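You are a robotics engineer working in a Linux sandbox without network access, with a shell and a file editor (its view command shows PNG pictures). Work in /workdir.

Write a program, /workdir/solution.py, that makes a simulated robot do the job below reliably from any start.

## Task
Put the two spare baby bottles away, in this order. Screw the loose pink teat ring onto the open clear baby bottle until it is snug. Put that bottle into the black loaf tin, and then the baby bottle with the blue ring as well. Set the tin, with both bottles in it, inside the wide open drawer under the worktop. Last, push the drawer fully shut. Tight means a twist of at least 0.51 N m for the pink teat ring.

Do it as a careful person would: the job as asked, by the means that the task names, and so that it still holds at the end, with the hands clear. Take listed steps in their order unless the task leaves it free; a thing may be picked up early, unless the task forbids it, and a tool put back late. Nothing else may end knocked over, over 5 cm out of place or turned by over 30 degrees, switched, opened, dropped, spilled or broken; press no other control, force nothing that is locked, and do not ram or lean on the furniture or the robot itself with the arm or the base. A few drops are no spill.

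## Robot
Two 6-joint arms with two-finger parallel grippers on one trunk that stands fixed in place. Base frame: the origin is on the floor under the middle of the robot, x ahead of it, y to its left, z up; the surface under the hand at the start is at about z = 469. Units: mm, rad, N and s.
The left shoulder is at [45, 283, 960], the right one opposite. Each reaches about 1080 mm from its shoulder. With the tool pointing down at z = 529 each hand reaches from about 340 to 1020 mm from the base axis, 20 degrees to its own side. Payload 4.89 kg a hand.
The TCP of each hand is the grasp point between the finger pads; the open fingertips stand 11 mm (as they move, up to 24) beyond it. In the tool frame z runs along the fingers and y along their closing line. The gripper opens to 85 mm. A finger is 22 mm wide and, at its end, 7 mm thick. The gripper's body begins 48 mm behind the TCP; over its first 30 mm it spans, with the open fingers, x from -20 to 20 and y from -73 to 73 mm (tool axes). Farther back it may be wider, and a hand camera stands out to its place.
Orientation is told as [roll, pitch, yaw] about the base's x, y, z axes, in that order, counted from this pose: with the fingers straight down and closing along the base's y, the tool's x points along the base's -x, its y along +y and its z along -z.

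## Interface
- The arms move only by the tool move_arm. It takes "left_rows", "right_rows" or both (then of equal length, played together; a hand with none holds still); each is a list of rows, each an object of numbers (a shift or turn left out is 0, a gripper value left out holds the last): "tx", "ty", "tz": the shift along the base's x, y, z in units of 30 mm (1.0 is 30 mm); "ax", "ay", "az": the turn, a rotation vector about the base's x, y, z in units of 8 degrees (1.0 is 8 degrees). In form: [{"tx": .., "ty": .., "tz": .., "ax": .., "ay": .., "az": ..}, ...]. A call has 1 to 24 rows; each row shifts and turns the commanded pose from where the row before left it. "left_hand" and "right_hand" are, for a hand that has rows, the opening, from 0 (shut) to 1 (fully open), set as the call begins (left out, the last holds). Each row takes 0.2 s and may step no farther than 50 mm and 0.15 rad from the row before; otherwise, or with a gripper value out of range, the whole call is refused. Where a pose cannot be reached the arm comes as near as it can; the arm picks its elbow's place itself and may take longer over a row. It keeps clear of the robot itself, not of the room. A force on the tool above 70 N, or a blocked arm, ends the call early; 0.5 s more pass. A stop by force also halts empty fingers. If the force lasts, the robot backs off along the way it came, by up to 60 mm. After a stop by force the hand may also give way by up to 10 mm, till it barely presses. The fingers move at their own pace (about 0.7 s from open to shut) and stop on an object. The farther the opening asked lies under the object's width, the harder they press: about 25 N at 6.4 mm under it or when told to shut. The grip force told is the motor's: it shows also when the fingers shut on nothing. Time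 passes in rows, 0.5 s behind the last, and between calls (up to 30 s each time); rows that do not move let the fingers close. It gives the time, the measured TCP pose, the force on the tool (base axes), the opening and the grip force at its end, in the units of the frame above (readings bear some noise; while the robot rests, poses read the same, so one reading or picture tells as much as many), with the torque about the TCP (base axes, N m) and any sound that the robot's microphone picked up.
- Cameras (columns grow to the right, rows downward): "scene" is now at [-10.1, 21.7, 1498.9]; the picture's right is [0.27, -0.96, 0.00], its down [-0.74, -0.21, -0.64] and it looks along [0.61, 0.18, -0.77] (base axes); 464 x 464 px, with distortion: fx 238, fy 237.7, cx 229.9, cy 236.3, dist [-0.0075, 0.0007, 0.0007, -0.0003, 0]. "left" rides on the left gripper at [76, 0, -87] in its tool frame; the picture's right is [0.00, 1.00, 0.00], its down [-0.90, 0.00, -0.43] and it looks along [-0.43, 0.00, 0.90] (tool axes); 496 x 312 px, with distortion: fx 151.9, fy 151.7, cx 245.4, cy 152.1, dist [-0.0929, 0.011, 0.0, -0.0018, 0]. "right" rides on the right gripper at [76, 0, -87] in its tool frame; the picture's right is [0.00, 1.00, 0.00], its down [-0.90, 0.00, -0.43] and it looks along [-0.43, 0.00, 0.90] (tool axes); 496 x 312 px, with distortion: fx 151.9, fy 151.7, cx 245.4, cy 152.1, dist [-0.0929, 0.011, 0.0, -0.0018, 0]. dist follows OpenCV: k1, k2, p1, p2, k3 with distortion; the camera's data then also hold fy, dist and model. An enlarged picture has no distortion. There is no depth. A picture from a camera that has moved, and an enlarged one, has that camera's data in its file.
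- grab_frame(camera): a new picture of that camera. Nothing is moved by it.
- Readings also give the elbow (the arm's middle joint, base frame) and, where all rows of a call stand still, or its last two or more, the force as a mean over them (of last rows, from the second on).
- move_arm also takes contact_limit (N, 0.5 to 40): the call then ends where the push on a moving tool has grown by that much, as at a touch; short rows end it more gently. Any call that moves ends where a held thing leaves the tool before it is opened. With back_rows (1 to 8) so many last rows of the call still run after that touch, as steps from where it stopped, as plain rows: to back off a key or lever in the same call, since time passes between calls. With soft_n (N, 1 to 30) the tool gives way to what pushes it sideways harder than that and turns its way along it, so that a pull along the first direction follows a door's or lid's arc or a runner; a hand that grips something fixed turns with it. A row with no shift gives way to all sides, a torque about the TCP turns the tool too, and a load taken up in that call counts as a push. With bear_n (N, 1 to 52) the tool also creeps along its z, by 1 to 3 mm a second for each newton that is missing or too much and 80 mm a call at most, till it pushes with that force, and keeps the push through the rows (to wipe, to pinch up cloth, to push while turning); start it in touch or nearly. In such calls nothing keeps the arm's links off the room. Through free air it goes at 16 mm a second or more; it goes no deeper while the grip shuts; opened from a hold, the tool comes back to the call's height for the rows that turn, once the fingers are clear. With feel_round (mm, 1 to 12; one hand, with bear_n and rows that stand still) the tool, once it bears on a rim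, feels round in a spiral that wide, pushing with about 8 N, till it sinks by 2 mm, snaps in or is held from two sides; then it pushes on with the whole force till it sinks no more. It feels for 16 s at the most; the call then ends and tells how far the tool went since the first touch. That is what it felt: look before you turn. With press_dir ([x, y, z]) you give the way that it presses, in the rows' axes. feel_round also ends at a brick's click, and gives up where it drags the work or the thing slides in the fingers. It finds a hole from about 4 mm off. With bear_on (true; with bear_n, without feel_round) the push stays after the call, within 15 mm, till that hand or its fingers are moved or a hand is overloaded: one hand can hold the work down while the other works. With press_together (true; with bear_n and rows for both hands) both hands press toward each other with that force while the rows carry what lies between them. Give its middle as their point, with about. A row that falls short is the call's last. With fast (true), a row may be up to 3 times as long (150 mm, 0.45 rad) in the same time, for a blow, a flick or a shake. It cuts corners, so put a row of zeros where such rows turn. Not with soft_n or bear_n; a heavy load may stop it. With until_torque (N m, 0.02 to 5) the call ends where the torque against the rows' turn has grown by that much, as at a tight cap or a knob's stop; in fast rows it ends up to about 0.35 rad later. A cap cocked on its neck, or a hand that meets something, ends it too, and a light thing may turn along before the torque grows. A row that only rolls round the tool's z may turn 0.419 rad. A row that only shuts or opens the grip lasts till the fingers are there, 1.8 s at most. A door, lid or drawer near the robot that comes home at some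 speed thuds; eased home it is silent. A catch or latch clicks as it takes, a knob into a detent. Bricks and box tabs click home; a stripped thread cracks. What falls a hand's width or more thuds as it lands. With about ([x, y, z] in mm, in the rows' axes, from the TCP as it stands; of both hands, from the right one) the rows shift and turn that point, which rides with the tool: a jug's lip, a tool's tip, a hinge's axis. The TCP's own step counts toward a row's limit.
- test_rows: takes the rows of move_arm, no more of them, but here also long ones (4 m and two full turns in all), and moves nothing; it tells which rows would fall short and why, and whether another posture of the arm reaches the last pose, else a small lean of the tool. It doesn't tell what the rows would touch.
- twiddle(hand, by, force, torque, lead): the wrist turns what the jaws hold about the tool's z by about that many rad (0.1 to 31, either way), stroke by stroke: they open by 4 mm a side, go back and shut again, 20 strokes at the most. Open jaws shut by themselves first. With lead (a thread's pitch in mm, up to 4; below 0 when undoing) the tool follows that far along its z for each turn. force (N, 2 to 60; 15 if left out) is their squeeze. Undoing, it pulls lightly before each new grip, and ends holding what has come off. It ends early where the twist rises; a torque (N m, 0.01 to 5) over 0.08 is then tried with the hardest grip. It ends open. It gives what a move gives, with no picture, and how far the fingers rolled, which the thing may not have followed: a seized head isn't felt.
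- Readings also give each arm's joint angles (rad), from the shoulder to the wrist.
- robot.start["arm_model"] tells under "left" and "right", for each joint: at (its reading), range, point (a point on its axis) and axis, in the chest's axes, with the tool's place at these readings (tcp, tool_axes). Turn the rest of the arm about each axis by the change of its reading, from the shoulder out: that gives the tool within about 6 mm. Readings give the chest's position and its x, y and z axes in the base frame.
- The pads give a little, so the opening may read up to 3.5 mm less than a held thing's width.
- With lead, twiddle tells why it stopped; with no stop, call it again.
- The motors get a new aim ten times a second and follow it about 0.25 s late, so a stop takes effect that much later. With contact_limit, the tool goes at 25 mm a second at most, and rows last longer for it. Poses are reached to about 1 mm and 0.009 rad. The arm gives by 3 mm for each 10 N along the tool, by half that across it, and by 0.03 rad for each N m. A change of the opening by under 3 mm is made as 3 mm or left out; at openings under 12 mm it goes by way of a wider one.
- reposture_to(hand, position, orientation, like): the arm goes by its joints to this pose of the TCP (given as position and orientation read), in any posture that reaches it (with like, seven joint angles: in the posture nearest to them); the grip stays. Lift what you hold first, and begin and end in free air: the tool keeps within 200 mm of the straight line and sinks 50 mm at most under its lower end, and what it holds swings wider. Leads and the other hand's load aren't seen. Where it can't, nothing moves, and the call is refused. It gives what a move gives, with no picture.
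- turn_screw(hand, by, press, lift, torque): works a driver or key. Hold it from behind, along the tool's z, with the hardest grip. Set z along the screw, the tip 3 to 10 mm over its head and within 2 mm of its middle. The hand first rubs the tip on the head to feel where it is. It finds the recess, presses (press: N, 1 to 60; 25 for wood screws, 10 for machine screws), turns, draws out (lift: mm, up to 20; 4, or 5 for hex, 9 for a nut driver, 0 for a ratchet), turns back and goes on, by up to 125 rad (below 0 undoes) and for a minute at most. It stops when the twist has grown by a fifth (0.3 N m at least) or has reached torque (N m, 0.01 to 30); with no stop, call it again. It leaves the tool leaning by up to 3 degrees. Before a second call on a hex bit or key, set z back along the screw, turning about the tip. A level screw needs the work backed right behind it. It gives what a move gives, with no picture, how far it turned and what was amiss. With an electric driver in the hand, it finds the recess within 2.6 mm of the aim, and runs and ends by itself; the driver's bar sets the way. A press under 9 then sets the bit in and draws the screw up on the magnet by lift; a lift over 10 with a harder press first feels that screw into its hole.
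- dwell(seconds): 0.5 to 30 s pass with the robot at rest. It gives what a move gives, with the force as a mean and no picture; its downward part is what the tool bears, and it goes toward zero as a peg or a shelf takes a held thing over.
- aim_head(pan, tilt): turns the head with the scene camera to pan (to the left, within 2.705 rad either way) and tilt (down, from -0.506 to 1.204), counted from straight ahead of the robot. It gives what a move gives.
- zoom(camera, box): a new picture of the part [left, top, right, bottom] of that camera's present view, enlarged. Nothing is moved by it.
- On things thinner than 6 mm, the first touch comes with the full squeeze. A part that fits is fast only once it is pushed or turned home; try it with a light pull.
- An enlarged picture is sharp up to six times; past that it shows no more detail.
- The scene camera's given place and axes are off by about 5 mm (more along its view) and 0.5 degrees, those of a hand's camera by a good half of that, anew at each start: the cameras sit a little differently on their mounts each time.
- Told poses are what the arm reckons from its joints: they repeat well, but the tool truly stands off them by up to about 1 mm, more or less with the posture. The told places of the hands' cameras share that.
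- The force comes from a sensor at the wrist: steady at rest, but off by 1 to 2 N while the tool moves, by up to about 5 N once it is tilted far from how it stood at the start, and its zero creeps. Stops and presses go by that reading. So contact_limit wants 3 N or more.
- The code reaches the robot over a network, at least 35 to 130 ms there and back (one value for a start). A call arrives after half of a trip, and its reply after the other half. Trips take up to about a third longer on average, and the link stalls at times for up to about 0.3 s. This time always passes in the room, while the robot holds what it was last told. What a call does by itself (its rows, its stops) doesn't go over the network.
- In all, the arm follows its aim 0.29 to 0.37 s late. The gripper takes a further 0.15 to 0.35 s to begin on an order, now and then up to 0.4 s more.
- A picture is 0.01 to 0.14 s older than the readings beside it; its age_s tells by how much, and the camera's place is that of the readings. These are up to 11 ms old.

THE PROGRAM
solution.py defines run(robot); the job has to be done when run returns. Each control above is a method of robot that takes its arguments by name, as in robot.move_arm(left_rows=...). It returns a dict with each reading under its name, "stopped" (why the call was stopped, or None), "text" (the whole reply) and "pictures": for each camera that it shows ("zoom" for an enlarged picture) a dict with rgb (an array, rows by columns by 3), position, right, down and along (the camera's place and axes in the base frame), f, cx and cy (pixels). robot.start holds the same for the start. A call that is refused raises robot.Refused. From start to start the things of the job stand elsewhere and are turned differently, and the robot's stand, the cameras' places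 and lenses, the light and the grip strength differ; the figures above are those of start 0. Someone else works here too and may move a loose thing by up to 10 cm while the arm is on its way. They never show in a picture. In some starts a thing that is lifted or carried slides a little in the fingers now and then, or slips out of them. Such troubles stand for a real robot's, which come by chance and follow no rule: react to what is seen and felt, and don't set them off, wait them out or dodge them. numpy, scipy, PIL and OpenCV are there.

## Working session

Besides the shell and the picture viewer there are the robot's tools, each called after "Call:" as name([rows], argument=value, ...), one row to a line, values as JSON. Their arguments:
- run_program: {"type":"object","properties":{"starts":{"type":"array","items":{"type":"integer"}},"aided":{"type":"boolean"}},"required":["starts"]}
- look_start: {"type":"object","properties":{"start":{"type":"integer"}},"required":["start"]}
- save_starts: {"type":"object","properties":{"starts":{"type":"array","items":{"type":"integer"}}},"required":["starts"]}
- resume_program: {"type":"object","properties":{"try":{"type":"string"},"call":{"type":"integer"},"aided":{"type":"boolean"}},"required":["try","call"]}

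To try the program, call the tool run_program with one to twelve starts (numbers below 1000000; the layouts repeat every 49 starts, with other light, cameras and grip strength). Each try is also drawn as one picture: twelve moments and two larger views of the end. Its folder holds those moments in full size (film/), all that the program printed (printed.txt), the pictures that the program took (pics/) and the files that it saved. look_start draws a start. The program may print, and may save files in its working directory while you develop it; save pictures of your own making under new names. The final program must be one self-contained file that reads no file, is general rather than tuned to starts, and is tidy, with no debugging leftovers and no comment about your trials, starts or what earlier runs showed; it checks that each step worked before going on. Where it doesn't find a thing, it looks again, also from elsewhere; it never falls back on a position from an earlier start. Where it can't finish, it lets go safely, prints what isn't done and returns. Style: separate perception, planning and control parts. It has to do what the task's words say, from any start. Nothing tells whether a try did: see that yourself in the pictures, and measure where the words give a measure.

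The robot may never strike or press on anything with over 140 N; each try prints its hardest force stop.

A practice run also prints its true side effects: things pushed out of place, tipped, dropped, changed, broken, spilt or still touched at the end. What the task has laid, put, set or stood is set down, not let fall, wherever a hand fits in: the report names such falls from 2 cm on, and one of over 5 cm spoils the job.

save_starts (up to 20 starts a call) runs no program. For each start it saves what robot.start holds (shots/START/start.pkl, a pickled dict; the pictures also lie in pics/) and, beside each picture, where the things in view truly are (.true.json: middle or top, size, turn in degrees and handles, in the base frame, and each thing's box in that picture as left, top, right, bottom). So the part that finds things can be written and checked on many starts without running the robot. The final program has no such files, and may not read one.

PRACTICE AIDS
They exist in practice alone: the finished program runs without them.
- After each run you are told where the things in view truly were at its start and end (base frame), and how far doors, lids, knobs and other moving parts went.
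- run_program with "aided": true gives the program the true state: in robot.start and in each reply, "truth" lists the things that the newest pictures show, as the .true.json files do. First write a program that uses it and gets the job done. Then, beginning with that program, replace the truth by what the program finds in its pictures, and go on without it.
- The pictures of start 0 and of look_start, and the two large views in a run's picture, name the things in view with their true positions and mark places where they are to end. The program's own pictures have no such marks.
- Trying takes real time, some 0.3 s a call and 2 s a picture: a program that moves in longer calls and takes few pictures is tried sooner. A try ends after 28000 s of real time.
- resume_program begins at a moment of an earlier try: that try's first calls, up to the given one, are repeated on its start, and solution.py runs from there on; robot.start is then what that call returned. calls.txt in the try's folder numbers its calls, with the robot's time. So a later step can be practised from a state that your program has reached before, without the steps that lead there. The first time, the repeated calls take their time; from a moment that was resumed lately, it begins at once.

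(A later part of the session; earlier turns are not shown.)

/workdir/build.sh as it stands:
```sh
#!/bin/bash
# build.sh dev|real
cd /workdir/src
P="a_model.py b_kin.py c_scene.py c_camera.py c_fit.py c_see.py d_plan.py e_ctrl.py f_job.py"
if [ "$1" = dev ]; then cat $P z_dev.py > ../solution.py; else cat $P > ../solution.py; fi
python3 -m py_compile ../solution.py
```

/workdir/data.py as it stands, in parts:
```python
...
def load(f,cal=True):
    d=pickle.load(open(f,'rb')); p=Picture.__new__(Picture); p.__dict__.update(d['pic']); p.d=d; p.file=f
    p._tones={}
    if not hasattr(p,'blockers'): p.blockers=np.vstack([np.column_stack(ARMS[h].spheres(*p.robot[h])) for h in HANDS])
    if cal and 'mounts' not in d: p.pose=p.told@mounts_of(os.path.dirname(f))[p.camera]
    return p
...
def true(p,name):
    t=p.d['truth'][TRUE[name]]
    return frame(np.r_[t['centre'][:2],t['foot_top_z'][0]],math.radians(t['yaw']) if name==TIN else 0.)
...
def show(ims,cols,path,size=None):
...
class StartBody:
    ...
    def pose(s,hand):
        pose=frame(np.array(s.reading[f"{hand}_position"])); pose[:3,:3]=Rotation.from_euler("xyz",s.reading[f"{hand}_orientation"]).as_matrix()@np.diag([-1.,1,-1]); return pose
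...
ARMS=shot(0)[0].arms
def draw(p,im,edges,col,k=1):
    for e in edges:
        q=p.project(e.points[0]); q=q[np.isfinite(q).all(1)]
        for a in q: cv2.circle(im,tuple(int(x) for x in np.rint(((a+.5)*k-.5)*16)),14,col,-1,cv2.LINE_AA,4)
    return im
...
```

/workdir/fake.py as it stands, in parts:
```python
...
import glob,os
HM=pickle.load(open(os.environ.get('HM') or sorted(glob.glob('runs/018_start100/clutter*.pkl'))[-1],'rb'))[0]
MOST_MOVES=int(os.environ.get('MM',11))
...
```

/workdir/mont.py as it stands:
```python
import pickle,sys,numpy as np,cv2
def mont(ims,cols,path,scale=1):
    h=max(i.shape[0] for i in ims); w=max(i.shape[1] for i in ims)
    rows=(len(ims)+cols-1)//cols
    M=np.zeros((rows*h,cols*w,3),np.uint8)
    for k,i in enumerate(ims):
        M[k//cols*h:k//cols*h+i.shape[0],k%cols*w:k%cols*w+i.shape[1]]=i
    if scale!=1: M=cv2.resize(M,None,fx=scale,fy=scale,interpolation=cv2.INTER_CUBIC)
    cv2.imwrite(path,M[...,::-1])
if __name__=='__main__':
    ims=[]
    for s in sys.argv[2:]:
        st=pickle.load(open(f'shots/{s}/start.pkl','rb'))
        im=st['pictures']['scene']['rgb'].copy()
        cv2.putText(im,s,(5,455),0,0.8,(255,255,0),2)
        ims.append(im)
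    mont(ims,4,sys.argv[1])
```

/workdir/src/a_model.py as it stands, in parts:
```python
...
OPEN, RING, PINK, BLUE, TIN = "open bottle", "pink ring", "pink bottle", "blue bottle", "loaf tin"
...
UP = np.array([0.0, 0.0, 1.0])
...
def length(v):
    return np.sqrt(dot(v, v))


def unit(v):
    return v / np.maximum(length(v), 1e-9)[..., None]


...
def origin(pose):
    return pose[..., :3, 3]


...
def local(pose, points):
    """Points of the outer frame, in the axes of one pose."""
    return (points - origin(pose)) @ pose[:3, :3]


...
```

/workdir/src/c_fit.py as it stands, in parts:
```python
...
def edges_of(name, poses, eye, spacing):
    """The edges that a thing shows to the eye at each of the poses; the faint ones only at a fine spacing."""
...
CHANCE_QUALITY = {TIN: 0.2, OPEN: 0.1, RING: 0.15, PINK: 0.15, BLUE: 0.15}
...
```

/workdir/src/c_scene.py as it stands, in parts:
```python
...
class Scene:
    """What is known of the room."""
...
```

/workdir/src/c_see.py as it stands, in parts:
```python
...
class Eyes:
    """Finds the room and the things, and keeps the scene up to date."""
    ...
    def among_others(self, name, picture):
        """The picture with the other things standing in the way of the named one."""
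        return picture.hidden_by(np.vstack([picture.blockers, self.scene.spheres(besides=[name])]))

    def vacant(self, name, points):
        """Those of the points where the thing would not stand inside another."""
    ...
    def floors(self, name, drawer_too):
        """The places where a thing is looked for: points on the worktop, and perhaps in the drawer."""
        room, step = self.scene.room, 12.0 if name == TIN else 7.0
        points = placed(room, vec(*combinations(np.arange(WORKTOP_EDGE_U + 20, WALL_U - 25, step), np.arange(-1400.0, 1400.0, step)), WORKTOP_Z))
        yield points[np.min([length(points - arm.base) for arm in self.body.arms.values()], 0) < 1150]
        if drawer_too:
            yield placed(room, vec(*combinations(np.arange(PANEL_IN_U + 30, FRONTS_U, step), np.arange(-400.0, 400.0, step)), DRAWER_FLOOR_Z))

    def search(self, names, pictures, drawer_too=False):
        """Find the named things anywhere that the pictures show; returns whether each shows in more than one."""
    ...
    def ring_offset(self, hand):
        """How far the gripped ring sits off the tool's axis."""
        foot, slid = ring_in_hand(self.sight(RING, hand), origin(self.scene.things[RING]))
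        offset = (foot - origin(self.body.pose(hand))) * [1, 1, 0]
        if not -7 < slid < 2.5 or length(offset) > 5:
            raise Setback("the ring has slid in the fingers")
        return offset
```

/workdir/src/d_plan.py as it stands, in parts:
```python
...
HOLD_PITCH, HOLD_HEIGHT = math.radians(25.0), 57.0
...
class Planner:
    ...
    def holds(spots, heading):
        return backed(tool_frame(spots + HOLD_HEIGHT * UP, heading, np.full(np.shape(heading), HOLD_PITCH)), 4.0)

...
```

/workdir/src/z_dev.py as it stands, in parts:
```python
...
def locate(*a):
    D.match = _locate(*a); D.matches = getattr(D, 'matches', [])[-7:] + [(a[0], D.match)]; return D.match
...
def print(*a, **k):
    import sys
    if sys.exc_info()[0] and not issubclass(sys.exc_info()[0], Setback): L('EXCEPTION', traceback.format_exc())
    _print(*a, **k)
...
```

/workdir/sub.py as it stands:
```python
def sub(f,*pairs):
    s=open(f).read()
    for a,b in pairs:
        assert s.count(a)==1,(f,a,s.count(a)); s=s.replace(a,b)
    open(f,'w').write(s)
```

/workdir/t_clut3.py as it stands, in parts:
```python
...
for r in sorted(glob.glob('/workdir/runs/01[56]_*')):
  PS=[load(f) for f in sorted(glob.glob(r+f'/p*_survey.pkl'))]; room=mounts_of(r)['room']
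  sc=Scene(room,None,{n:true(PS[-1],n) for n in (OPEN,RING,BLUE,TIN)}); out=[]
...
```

```bash
cd /workdir && sed -n 1,45p runs/025_start275/log.txt | cut -c1-250; echo ....; grep -A6 "slid -7.5" runs/025_start283/log.txt | cut -c1-220; tail -3 /tmp/jit1.txt | cut -c1-100
```

```text
   3.9 search 3 pics 13s: loaf tin q0.61 s1.3 err 2.4 dz 0 yaw 2.2; blue bottle q0.38 s1.1 err 1012.4 dz 0 BIG; pink ring q0.50 s2.0 err 0.5 dz 0; open bottle q0.45 s1.2 err 5.2 dz 0
   3.9 room [537.5 179.1   0. ] 0.1 [540.0, 180.0, 469.0] {'scene': [2.4, -3.9, 6.7], 'left': [-0.2, 2.9, -2.2], 'right': [3.0, 3.6, -1.8]}
  32.7 search 3 pics 20s: loaf tin q0.51 s2.9 err 3.7 dz 0 yaw 0.0; blue bottle q0.54 s3.0 err 3.5 dz 0; pink ring q0.52 s3.0 err 2.0 dz 0 (stale); open bottle q0.37 s3.0 err 2.5 dz 0
  32.7 take left open bottle p45 slack 0.0
  50.6 inspect p13 left open bottle q0.47 s1.00 shift 3.5 err 1.8 dz 0
  53.8 MOVED p14 left blue bottle [ 20. -25.   0.] err 30.2 dz 0 BIG
  53.8 inspect p15 left open bottle q0.42 s1.00 shift 1.7 err 2.6 dz 0
  65.6 took 59.2 mm 30 N
  65.6 MOVED p17 scene blue bottle [-25.  26.   0.] err 8.6 dz 0
  71.2 SETBACK the open bottle slipped out of the fingers
 100.8 search 3 pics 5s: open bottle q0.40 s3.0 err 1.8 dz 0
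 100.8 take left open bottle p35 slack 0.0
 122.9 inspect p24 left open bottle q0.53 s1.00 shift 4.5 err 2.7 dz 0
 126.6 inspect p26 left open bottle q0.41 s1.00 shift 3.2 err 3.7 dz 0
 138.3 took 59.7 mm 30 N
 146.8 move_arm left [790.0, 106.0, 976.7] [2.8, 0.0, -1.3] 59.7 30.1 ["stopped in row 10 (left hand): the force on the tool changed by as much as was asked; the commanded pose now lies on the row's lin"]
 151.9 inspect p30 left open bottle q0.40 s1.00 shift 1.4 err 3.4 dz 0
 158.2 take right open bottle p25 slack 0.0
 166.2 inspect p33 right open bottle q0.58 s1.00 shift 3.9 err 4.3 dz 0
 170.3 inspect p35 right open bottle q0.34 s1.00 shift 11.0 err 6.8 dz 0
 181.5 took 58.5 mm 30 N
 198.9 pinpoint open bottle q0.39 shift 6.3 [790.8 105.3 910. ] err 1.3 dz 0
 198.9 take left pink ring p90 slack 0.0
 207.2 inspect p41 left pink ring q0.68 s1.00 shift 2.5 err 0.6 dz 0
 209.9 inspect p43 left pink ring q0.63 s1.00 shift 0.7 err 0.9 dz 0
 221.6 took 52.0 mm 30 N
 226.8 ring in hand [ 0.3 -0.6 -0. ] slid -3.9 err 1.9 dz -1
 232.0 move_arm left [790.8, 106.0, 1044.7] [-0.1, 0.6, 0.1] 51.7 28.1 ["stopped in row 9 (left hand): the force on the tool changed by as much as was asked; the commanded pose now lies on the row's line"]
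 249.2 move_arm left [790.1, 101.7, 1037.0] [10.9, 9.1, 8.2] 51.2 27.1 ['the left tool went since the first touch: [-0.4, -4.0, -5.1]']
 285.7 twiddle left [792.3, 105.3, 1036.7] [0.2, 0.3, 0.2] 64.8 0.1 ['fingers rolled: 4.189', 'strokes: 4', 'stopped: the twist at the wrist rose to the torque asked for']
 288.0 inspect p48 left pink bottle q0.64 s1.00 shift 3.6 err 2.0 dz 0
 306.1 take right pink bottle p60 slack 0.0
 314.7 inspect p51 right pink bottle q0.55 s1.00 shift 3.7 err 2.8 dz 0
 316.9 inspect p53 right pink bottle q0.54 s1.00 shift 0.3 err 3.0 dz 0
 328.8 took 52.0 mm 30 N
 334.9 inspect p57 right loaf tin q0.52 s0.44 shift 2.4 err 1.4 dz 0 yaw -1.0
 346.1 move_arm right [919.9, -109.4, 1032.1] [0.1, 0.0, 0.5] 52.0 30.6 ["stopped in row 10 (right hand): the force on the tool changed by as much as was asked; the commanded pose now lies on the row's li"]
 351.1 inspect p59 right pink bottle q0.52 s1.00 shift 0.5 err 2.5 dz 0
 357.8 take right blue bottle p45 slack 0.0
 363.3 inspect p62 right blue bottle q0.58 s1.00 shift 12.0 err 3.5 dz 0
 365.9 inspect p64 right blue bottle q0.57 s1.00 shift 0.3 err 3.3 dz 0
 377.8 took 51.7 mm 30 N
 384.7 inspect p68 right loaf tin q0.46 s0.49 shift 4.5 err 3.4 dz 0 yaw 0.1
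 395.6 move_arm right [790.5, -113.3, 1030.0] [1.4, -0.1, 0.0] 51.7 29.6 ["stopped in row 9 (right hand): the force on the tool changed by as much as was asked; the commanded pose now lies on the row's lin"]
 400.6 inspect p70 right blue bottle q0.58 s1.00 shift 0.8 err 3.4 dz 0
....
 165.6 ring in hand [ 3.2 -2.7 -0. ] slid -7.5 err 4.7 dz -5
 165.6 SETBACK the ring has slid in the fingers
 175.7 move_arm left [784.2, 348.2, 931.5] [-0.2, 0.4, -0.5] 50.8 25.5 ["stopped in row 11 (left hand): the force on the tool changed by as much as was asked; the commanded pose now lies on the row's lin"]
 198.3 take right open bottle p25 slack 0.0
 208.7 inspect p34 right open bottle q0.37 s1.00 shift 6.9 err 5.7 dz 0
 212.8 inspect p36 right open bottle q0.28 s1.00 shift 13.9 err 8.3 dz 0
 223.6 took 59.5 mm 27 N
46 16s T374 c133 Ll Lr ob:lp45r9 J:loaf tin ob:rp25r24 pr:lp90r17 pb:rp60r35 bb:rp30r35 lt:rp77r20 |
47 23s T373 c134 Ll Lr ob:lp35r21 J:open bottle ob:lp35r35 ob:rp25r35 pr:lp90r35 pb:rp75r34 bb:rp75r
48 27s T376 c136 Ll Lr ob:rp25r35 J:open bottle ob:lp35r35 ob:rp25r35 pr:lp90r35 pb:lp45r35 bb:rp60r
```

```bash
cd /workdir && cat src/b_kin.py; ls runs/025_start275/film
```

```text
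# ======================================================================================
# Kinematics
# ======================================================================================

FULL_OPENING = 85.0
CAMERA_IN_TOOL = np.array([76.0, 0.0, -87.0])
CAMERA_TILT = math.radians(25.5)
REAL_JOINTS = [0, 1, 3, 4, 5, 6]


def tip_length(opening):
    """How far the fingertips stand beyond the TCP."""
    return float(np.interp(opening, [25, 52, 68, 85], [24, 20.5, 17, 11]))


def gripper_spheres(opening):
    """Spheres [x, y, z, radius] in tool axes: the wrist end with the camera, and the hand."""
    half, tip = opening / 2, tip_length(opening)
    wrist = [(0, 0, -135, 40), (0, 0, -108, 38), (-38, 0, -105, 20), (82, 0, -99, 19), (54, 0, -112, 12)]
    hand = [(0, side * y, z, radius) for side in (1, -1) for y, z, radius in (
        (15, -72, 24), (57, -70, 16), (half / 2 + 37, -47, 16), (half / 2 + 16, -45, 17),
        (half + 16, tip - 38, 14), (half + 4, tip - 26, 11), (half + 3, tip - 10, 10))]
    return np.array(wrist, float), np.array(hand, float)


class Arm:
    """One arm in its elbow-up posture, with link lengths read from the robot's own model."""

    def __init__(self, model, chest):
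        point, axis = np.array(model["point"]), np.array(model["axis"])
        self.base = point[0] + chest
        self.sense = float(np.sign(axis[0][2]))
        across = self.sense * axis[1]
        self.upper_offset = (point[1] - point[0]) @ across
        self.fore_offset = (point[4] - point[0]) @ across
        self.wrist_offset = (point[5] - point[0]) @ across
        self.upper, self.fore = (length(np.cross(point[b] - point[a], across)) for a, b in ((1, 3), (3, 4)))
        self.wrist = abs((point[6] - point[5]) @ axis[5])
        self.tool = abs((np.array(model["tcp"]) - point[5]) @ axis[6])
        self.low, self.high = np.array(model["range"])[REAL_JOINTS].T
        # Keep away from the stretched elbow and the straight wrist.
        self.low[2], self.low[4], self.high[4] = 0.12, 0.3, math.pi - 0.3

    def _plane(self, swing):
        return vec(np.cos(swing), np.sin(swing), 0.0), vec(-np.sin(swing), np.cos(swing), 0.0)

    def solve(self, pose):
        """Joint angles for tool poses; NaN where a pose is out of reach."""
        x, z = pose[..., :3, 0], pose[..., :3, 2]
        centre = origin(pose) - self.tool * z - self.base
        with np.errstate(invalid="ignore"):
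            swing = np.arctan2(centre[..., 1], centre[..., 0]) - self.sense * np.arcsin(
                self.wrist_offset / length(centre[..., :2]))
            out, across = self._plane(swing)
            link = unit(np.cross(z, across))
            knuckle = centre - self.wrist * link
            far, high = dot(knuckle, out), knuckle[..., 2]
            elbow = np.arccos((far ** 2 + high ** 2 - self.upper ** 2 - self.fore ** 2) / (2 * self.upper * self.fore))
        shoulder = np.arctan2(far, high) - np.arctan2(self.fore * np.sin(elbow), self.upper + self.fore * np.cos(elbow))
        bend = shoulder + elbow - np.arctan2(-link[..., 2], dot(link, out))
        middle = (self.low[3] + self.high[3]) / 2
        side = np.arccos(np.clip(self.sense * dot(z, across), -1, 1))
        roll = self.sense * np.arctan2(dot(np.cross(x, link), z), -dot(link, x))
        return np.stack([self.sense * wrap(swing), shoulder, elbow, middle + wrap(bend - middle), side, roll], -1)

    def _chain(self, joints):
        q = [joints[..., k, None] for k in range(6)]
        out, across = self._plane(self.sense * joints[..., 0])
        inward = self.sense * across
        elbow = self.base + self.upper * (np.sin(q[1]) * out + np.cos(q[1]) * UP)
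        knuckle = elbow + self.fore * (np.sin(q[1] + q[2]) * out + np.cos(q[1] + q[2]) * UP)
        droop = q[1] + q[2] - q[3]
        link = np.cos(droop) * out - np.sin(droop) * UP
        z = np.cos(q[4]) * inward + np.sin(q[4]) * np.cross(across, link)
        x = -np.cos(q[5]) * link - self.sense * np.sin(q[5]) * np.cross(z, link)
        tcp = knuckle + self.wrist_offset * inward + self.wrist * link + self.tool * z
        return from_axes(tcp, x, z), inward, elbow, knuckle, link

    def pose(self, joints):
        return self._chain(joints)[0]

    def leeway(self, joints):
        """Distance to the nearest joint limit, a hundredth of a radian counting as a millimetre."""
        room = np.minimum(joints - self.low, self.high - joints).min(-1)
        return np.nan_to_num(100.0 * room, nan=-999.0)

    def links(self, joints):
        """The tool pose, and centres and radii of spheres that cover the arm, the wrist last."""
        pose, inward, elbow, knuckle, link = self._chain(joints)
        z = pose[..., :3, 2]
        upper, fore, wrist = (offset * inward for offset in (self.upper_offset, self.fore_offset, self.wrist_offset))
        centre = knuckle + wrist + self.wrist * link
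        rods = ((self.base + upper, elbow + upper, 7, 60), (elbow + upper / 2, elbow, 2, 62),
                (elbow + fore, knuckle + fore, 9, 46), (knuckle - 10 * inward, knuckle + wrist / 2, 2, 46),
                (knuckle + wrist - 15 * link, centre - 45 * link, 2, 46), (centre - 15 * z, centre + 70 * z, 3, 45))
        centres = [a + share * (b - a) for a, b, count, _ in rods for share in np.linspace(0, 1, count)]
        return pose, np.stack(centres, -2), np.repeat([rod[3] for rod in rods], [rod[2] for rod in rods])

    def spheres(self, joints, opening):
        """Centres and radii of spheres that cover the arm and its gripper."""
        pose, centres, radii = self.links(joints)
        gripper = np.vstack(gripper_spheres(opening))
        return np.concatenate([centres, placed(pose, gripper[:, :3])], -2), np.r_[radii, gripper[:, 3]]


00_0s.png
01_25s.png
02_57s.png
03_80s.png
04_101s.png
05_147s.png
06_176s.png
07_218s.png
08_302s.png
09_377s.png
10_442s.png
11_527s.png
```

```bash
cd /workdir && cat > t_stat.py <<'E'
import re,glob,collections,numpy as np
S=collections.defaultdict(list)
for f in glob.glob('runs/02[45]*/log.txt'):
    cur=None
    for l in open(f):
        m=re.search(r' take (\w+) (\w+ \w+) p(\d+)',l)
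        if m: cur=(m[2],int(m[3]) if m[2]!='loaf tin' else 0); k=0; continue
        if ' took ' in l or 'SETBACK' in l: cur=None
        m=re.search(r'inspect p\d+ \w+ (\w+ \w+) q(\S+) s(\S+) shift (\S+) err (\S+)',l)
        if m and cur: S[cur+(k,)].append((float(m[5]),float(m[2]))); k+=1
        elif m: S[(m[1],999,0)].append((float(m[5]),float(m[2])))
for k in sorted(S):
    a=np.array(S[k]); print(k,len(a),'err mean %.1f max %.1f  q min %.2f'%(a[:,0].mean(),a[:,0].max(),a[:,1].min()))
E
python3 t_stat.py; cat > t_side.py <<'E'
from data import *
ims=[]
for f in sorted(glob.glob('runs/02[45]*/p*_inspect_openbottle.pkl')):
    p=load(f); T=true(p,OPEN); d=origin(p.pose)-origin(T)
    if d[2]<70 and p.focal[0]>330:
        pl=np.array([origin(T)[:2]]); m=locate(OPEN,[p],pl,910.,pl[0]); e=origin(m.pose)-origin(T); a=unit(-d*[1,1,0])
        print(f[5:27],d[2].round(),'along %.1f across %.1f q%.2f'%(e@a,e@np.cross(UP,a),m.quality))
        if len(ims)<4 and length(e)>5:
            im=np.ascontiguousarray(p.rgb.copy()); draw(p,im,edges_of(OPEN,T[None],origin(p.pose),4.)[:1],(0,255,0)); draw(p,im,edges_of(OPEN,m.pose[None],origin(p.pose),4.)[:1],(255,0,0)); ims.append(im)
show(ims,2,'a.png',700)
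E
python3 t_side.py
```

```text
('blue bottle', 30, 0) 1 err mean 0.9 max 0.9  q min 0.55
('blue bottle', 30, 1) 1 err mean 1.4 max 1.4  q min 0.66
('blue bottle', 45, 0) 7 err mean 1.8 max 3.5  q min 0.57
('blue bottle', 45, 1) 7 err mean 2.2 max 3.7  q min 0.56
('blue bottle', 60, 0) 12 err mean 0.8 max 1.2  q min 0.58
('blue bottle', 60, 1) 12 err mean 0.7 max 1.2  q min 0.57
('blue bottle', 75, 0) 3 err mean 0.9 max 1.1  q min 0.66
('blue bottle', 75, 1) 3 err mean 0.7 max 0.8  q min 0.63
('blue bottle', 90, 0) 1 err mean 1.1 max 1.1  q min 0.72
('blue bottle', 90, 1) 1 err mean 1.0 max 1.0  q min 0.69
('blue bottle', 999, 0) 24 err mean 1.2 max 3.8  q min 0.57
('loaf tin', 0, 0) 39 err mean 3.1 max 7.5  q min 0.39
('loaf tin', 0, 1) 39 err mean 3.4 max 8.1  q min 0.43
('loaf tin', 999, 0) 86 err mean 3.0 max 7.4  q min 0.38
('open bottle', 25, 0) 27 err mean 2.5 max 6.3  q min 0.35
('open bottle', 25, 1) 26 err mean 4.2 max 8.3  q min 0.27
('open bottle', 35, 0) 22 err mean 2.0 max 4.7  q min 0.32
('open bottle', 35, 1) 22 err mean 2.4 max 7.0  q min 0.30
('open bottle', 45, 0) 3 err mean 1.7 max 3.0  q min 0.47
('open bottle', 45, 1) 3 err mean 2.6 max 4.2  q min 0.42
('open bottle', 999, 0) 21 err mean 5.2 max 65.3  q min -0.04
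('pink bottle', 45, 0) 10 err mean 0.9 max 1.7  q min 0.55
('pink bottle', 45, 1) 10 err mean 1.0 max 1.7  q min 0.53
('pink bottle', 60, 0) 10 err mean 1.3 max 2.8  q min 0.55
('pink bottle', 60, 1) 10 err mean 1.4 max 3.0  q min 0.53
('pink bottle', 75, 0) 4 err mean 0.6 max 1.0  q min 0.56
('pink bottle', 75, 1) 4 err mean 0.7 max 0.8  q min 0.59
('pink bottle', 999, 0) 48 err mean 1.1 max 2.5  q min 0.52
('pink ring', 90, 0) 25 err mean 0.9 max 2.0  q min 0.63
('pink ring', 90, 1) 25 err mean 0.9 max 2.5  q min 0.62
024_start204/p024_insp 60.0 along -4.2 across -1.0 q0.43
024_start205/p015_insp 58.0 along -5.0 across -0.3 q0.51
024_start206/p024_insp 61.0 along -3.1 across -0.3 q0.53
024_start207/p024_insp 56.0 along -4.2 across -0.4 q0.33
024_start209/p024_insp 60.0 along -0.7 across -1.9 q0.38
024_start209/p042_insp 61.0 along -1.9 across -0.2 q0.37
024_start210/p024_insp 61.0 along -1.6 across -0.1 q0.57
024_start211/p035_insp 59.0 along -3.0 across -0.3 q0.44
024_start212/p029_insp 57.0 along -5.0 across -1.0 q0.35
024_start215/p024_insp 59.0 along -5.6 across -0.5 q0.34
024_start216/p024_insp 60.0 along -3.7 across -0.5 q0.27
024_start220/p024_insp 59.0 along -0.9 across -1.7 q0.47
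024_start221/p024_insp 59.0 along -4.4 across -0.0 q0.39
025_start271/p024_insp 57.0 along -2.3 across -0.6 q0.53
025_start272/p029_insp 61.0 along -4.8 across 0.1 q0.38
025_start273/p020_insp 57.0 along -5.1 across 0.0 q0.50
025_start274/p015_insp 58.0 along 0.7 across -0.3 q0.54
025_start275/p035_insp 62.0 along -6.7 across 0.2 q0.34
025_start276/p024_insp 60.0 along -6.4 across -0.6 q0.38
025_start278/p024_insp 55.0 along -2.9 across 1.4 q0.31
025_start283/p019_insp 59.0 along -7.4 across -0.7 q0.30
025_start283/p036_insp 57.0 along -8.0 across 0.2 q0.28
025_start284/p029_insp 61.0 along -3.7 across 0.8 q0.38
025_start286/p024_insp 58.0 along -2.0 across -1.1 q0.53
025_start287/p017_insp 59.0 along -4.0 across -1.0 q0.34
025_start288/p024_insp 58.0 along -4.4 across 0.4 q0.53
```

View /workdir/view/a.png

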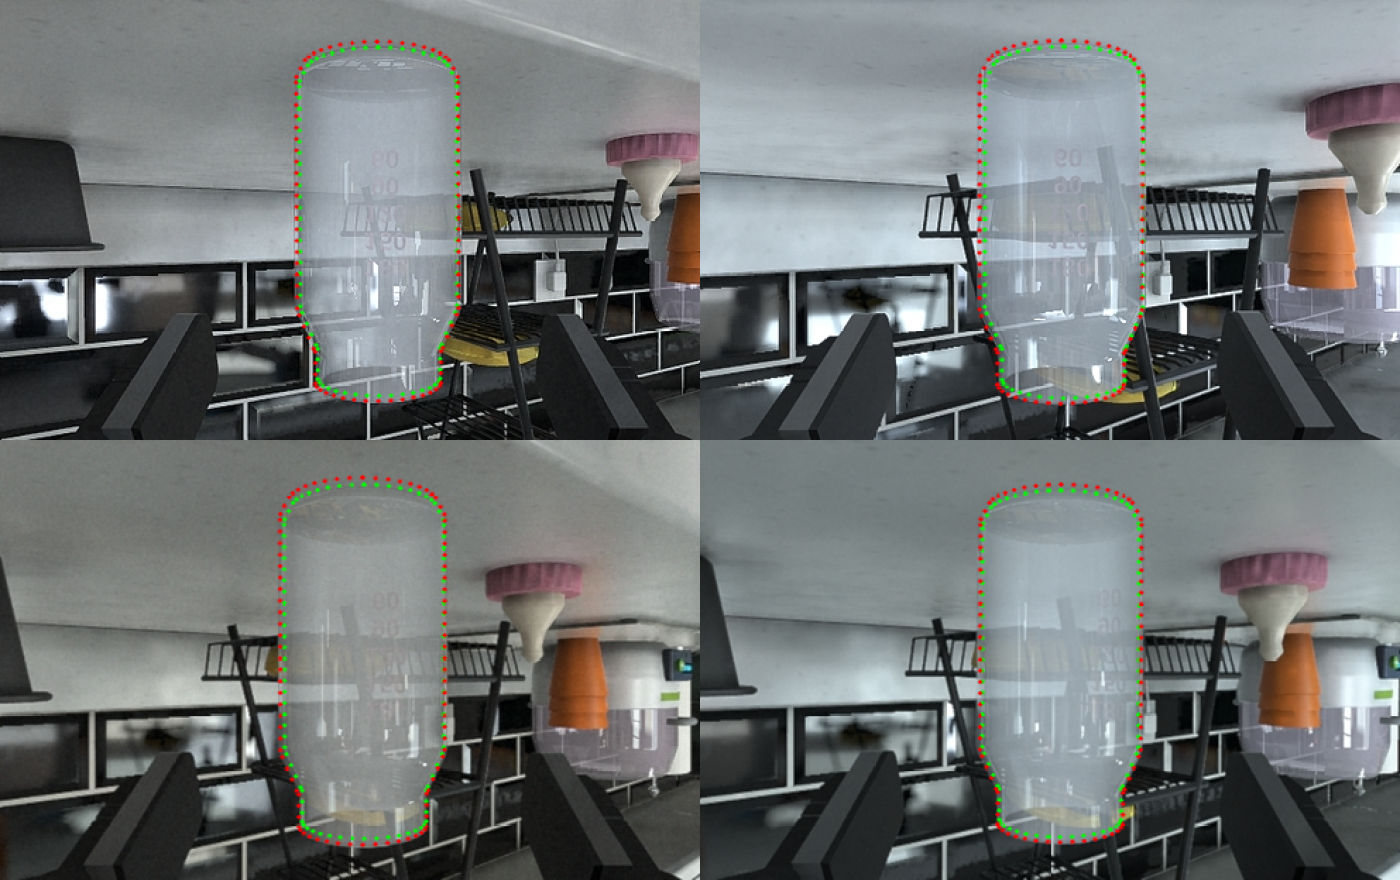

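```bash
cd /workdir && python3 - <<'E'
from sub import sub
sub('src/c_see.py',('if not -7 < slid < 2.5 or','if not -5.5 < slid < 1.0 or'))
sub('src/d_plan.py',('np.full(np.shape(heading), HOLD_PITCH)), 4.0)','np.full(np.shape(heading), HOLD_PITCH)), 2.0)'))
E
./build.sh dev; cat > t_marg.py <<'E'
from data import *
class B: arms=ARMS
for run in sorted(glob.glob('runs/02[345]_*')):
    cl=sorted(glob.glob(run+'/clutter*.pkl'))[1]; n=int(cl[-7:-4]); _,room,things=pickle.load(open(cl,'rb'))
    P=[load(f) for f in sorted(glob.glob(run+'/p*_survey.pkl')) if 9<=int(os.path.basename(f)[1:4])<=n]
    E=Eyes.__new__(Eyes); E.body=B; out=[]
    for name in (TIN,BLUE,RING,OPEN):
        E.scene=Scene(room,None,{k:v for k,v in things.items() if (TIN,BLUE,RING,OPEN).index(k)<(TIN,BLUE,RING,OPEN).index(name)})
        if name in (TIN,RING): continue
        views=[E.among_others(name,p) for p in P]; pts=E.vacant(name,next(E.floors(name,False))); far=length(pts-origin(things[name]))>70
        r=[]
        for sel in (~far,far):
            m=locate(name,views,pts[sel,:2],910.); r.append(f'q{m.quality:.2f} s{m.seen:.1f} P{(m.quality-CHANCE_QUALITY[name])*m.seen:.2f}')
        out.append(f'{name[:4]} true {r[0]} false {r[1]} at {local(room,origin(m.pose))[:2].round().astype(int)}')
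    print(run[5:],len(P),' | '.join(out),flush=True)
E
(OMP_NUM_THREADS=1 OPENBLAS_NUM_THREADS=1 nohup python3 t_marg.py > /tmp/marg.txt 2>&1 &); python3 -c "
print([294+l for l in (44,46,47,48,21,22,36,37)],[343+l for l in (21,22,36,46)])"; sleep 45; cat /tmp/marg.txt
```

```text
[338, 340, 341, 342, 315, 316, 330, 331] [364, 365, 379, 389]
023_start120 3 blue true q0.53 s1.9 P0.75 false q0.19 s3.0 P0.11 at [431  50] | open true q0.34 s3.0 P0.72 false q0.16 s0.8 P0.05 at [470 984]
023_start134 3 blue true q0.50 s3.0 P1.04 false q0.18 s2.3 P0.06 at [577 222] | open true q0.26 s3.0 P0.49 false q0.20 s1.8 P0.18 at [370 492]
023_start150 3 blue true q0.55 s2.3 P0.91 false q0.20 s2.3 P0.10 at [577 210] | open true q0.20 s3.0 P0.31 false q0.18 s1.0 P0.08 at [374 523]
023_start153 5 blue true q0.60 s1.0 P0.45 false q0.00 s0.0 P-0.00 at [  164 -1399] | open true q0.29 s4.7 P0.89 false q0.01 s0.3 P-0.02 at [ 305 -956]
023_start164 3 blue true q0.62 s2.0 P0.95 false q0.36 s1.0 P0.21 at [291 534] | open true q0.30 s2.6 P0.52 false q0.12 s2.0 P0.04 at [373 500]
023_start168 3 blue true q0.61 s2.0 P0.91 false q0.22 s1.0 P0.07 at [317 515] | open true q0.43 s3.0 P0.98 false q0.21 s1.0 P0.11 at [425 602]
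023_start181 3 blue true q0.51 s2.3 P0.82 false q0.29 s0.4 P0.05 at [302 545] | open true q0.25 s3.0 P0.44 false q0.16 s1.0 P0.06 at [379 518]
023_start184 3 blue true q0.54 s2.8 P1.09 false q0.19 s3.0 P0.11 at [513 140] | open true q0.45 s2.9 P1.03 false q0.12 s1.0 P0.02 at [432 628]
023_start187 3 blue true q0.53 s3.0 P1.13 false q0.27 s2.0 P0.25 at [489 154] | open true q0.30 s3.0 P0.60 false q-0.40 s1.0 P-0.50 at [401 474]
023_start192 3 blue true q0.48 s2.5 P0.82 false q0.21 s2.0 P0.12 at [482 282] | open true q0.40 s3.0 P0.90 false q0.10 s1.0 P0.00 at [431 627]
024_start204 3 blue true q0.56 s1.1 P0.45 false q0.16 s3.0 P0.03 at [269 570] | open true q0.47 s3.0 P1.10 false q0.10 s3.0 P-0.01 at [391 517]
024_start205 3 blue true q0.58 s2.7 P1.15 false q0.16 s3.0 P0.04 at [518 200] | open true q0.34 s3.0 P0.72 false q0.19 s1.0 P0.09 at [358 479]
024_start206 3 blue true q0.55 s2.0 P0.79 false q0.33 s0.5 P0.10 at [298 511] | open true q0.46 s3.0 P1.08 false q0.13 s1.0 P0.03 at [425 625]
```

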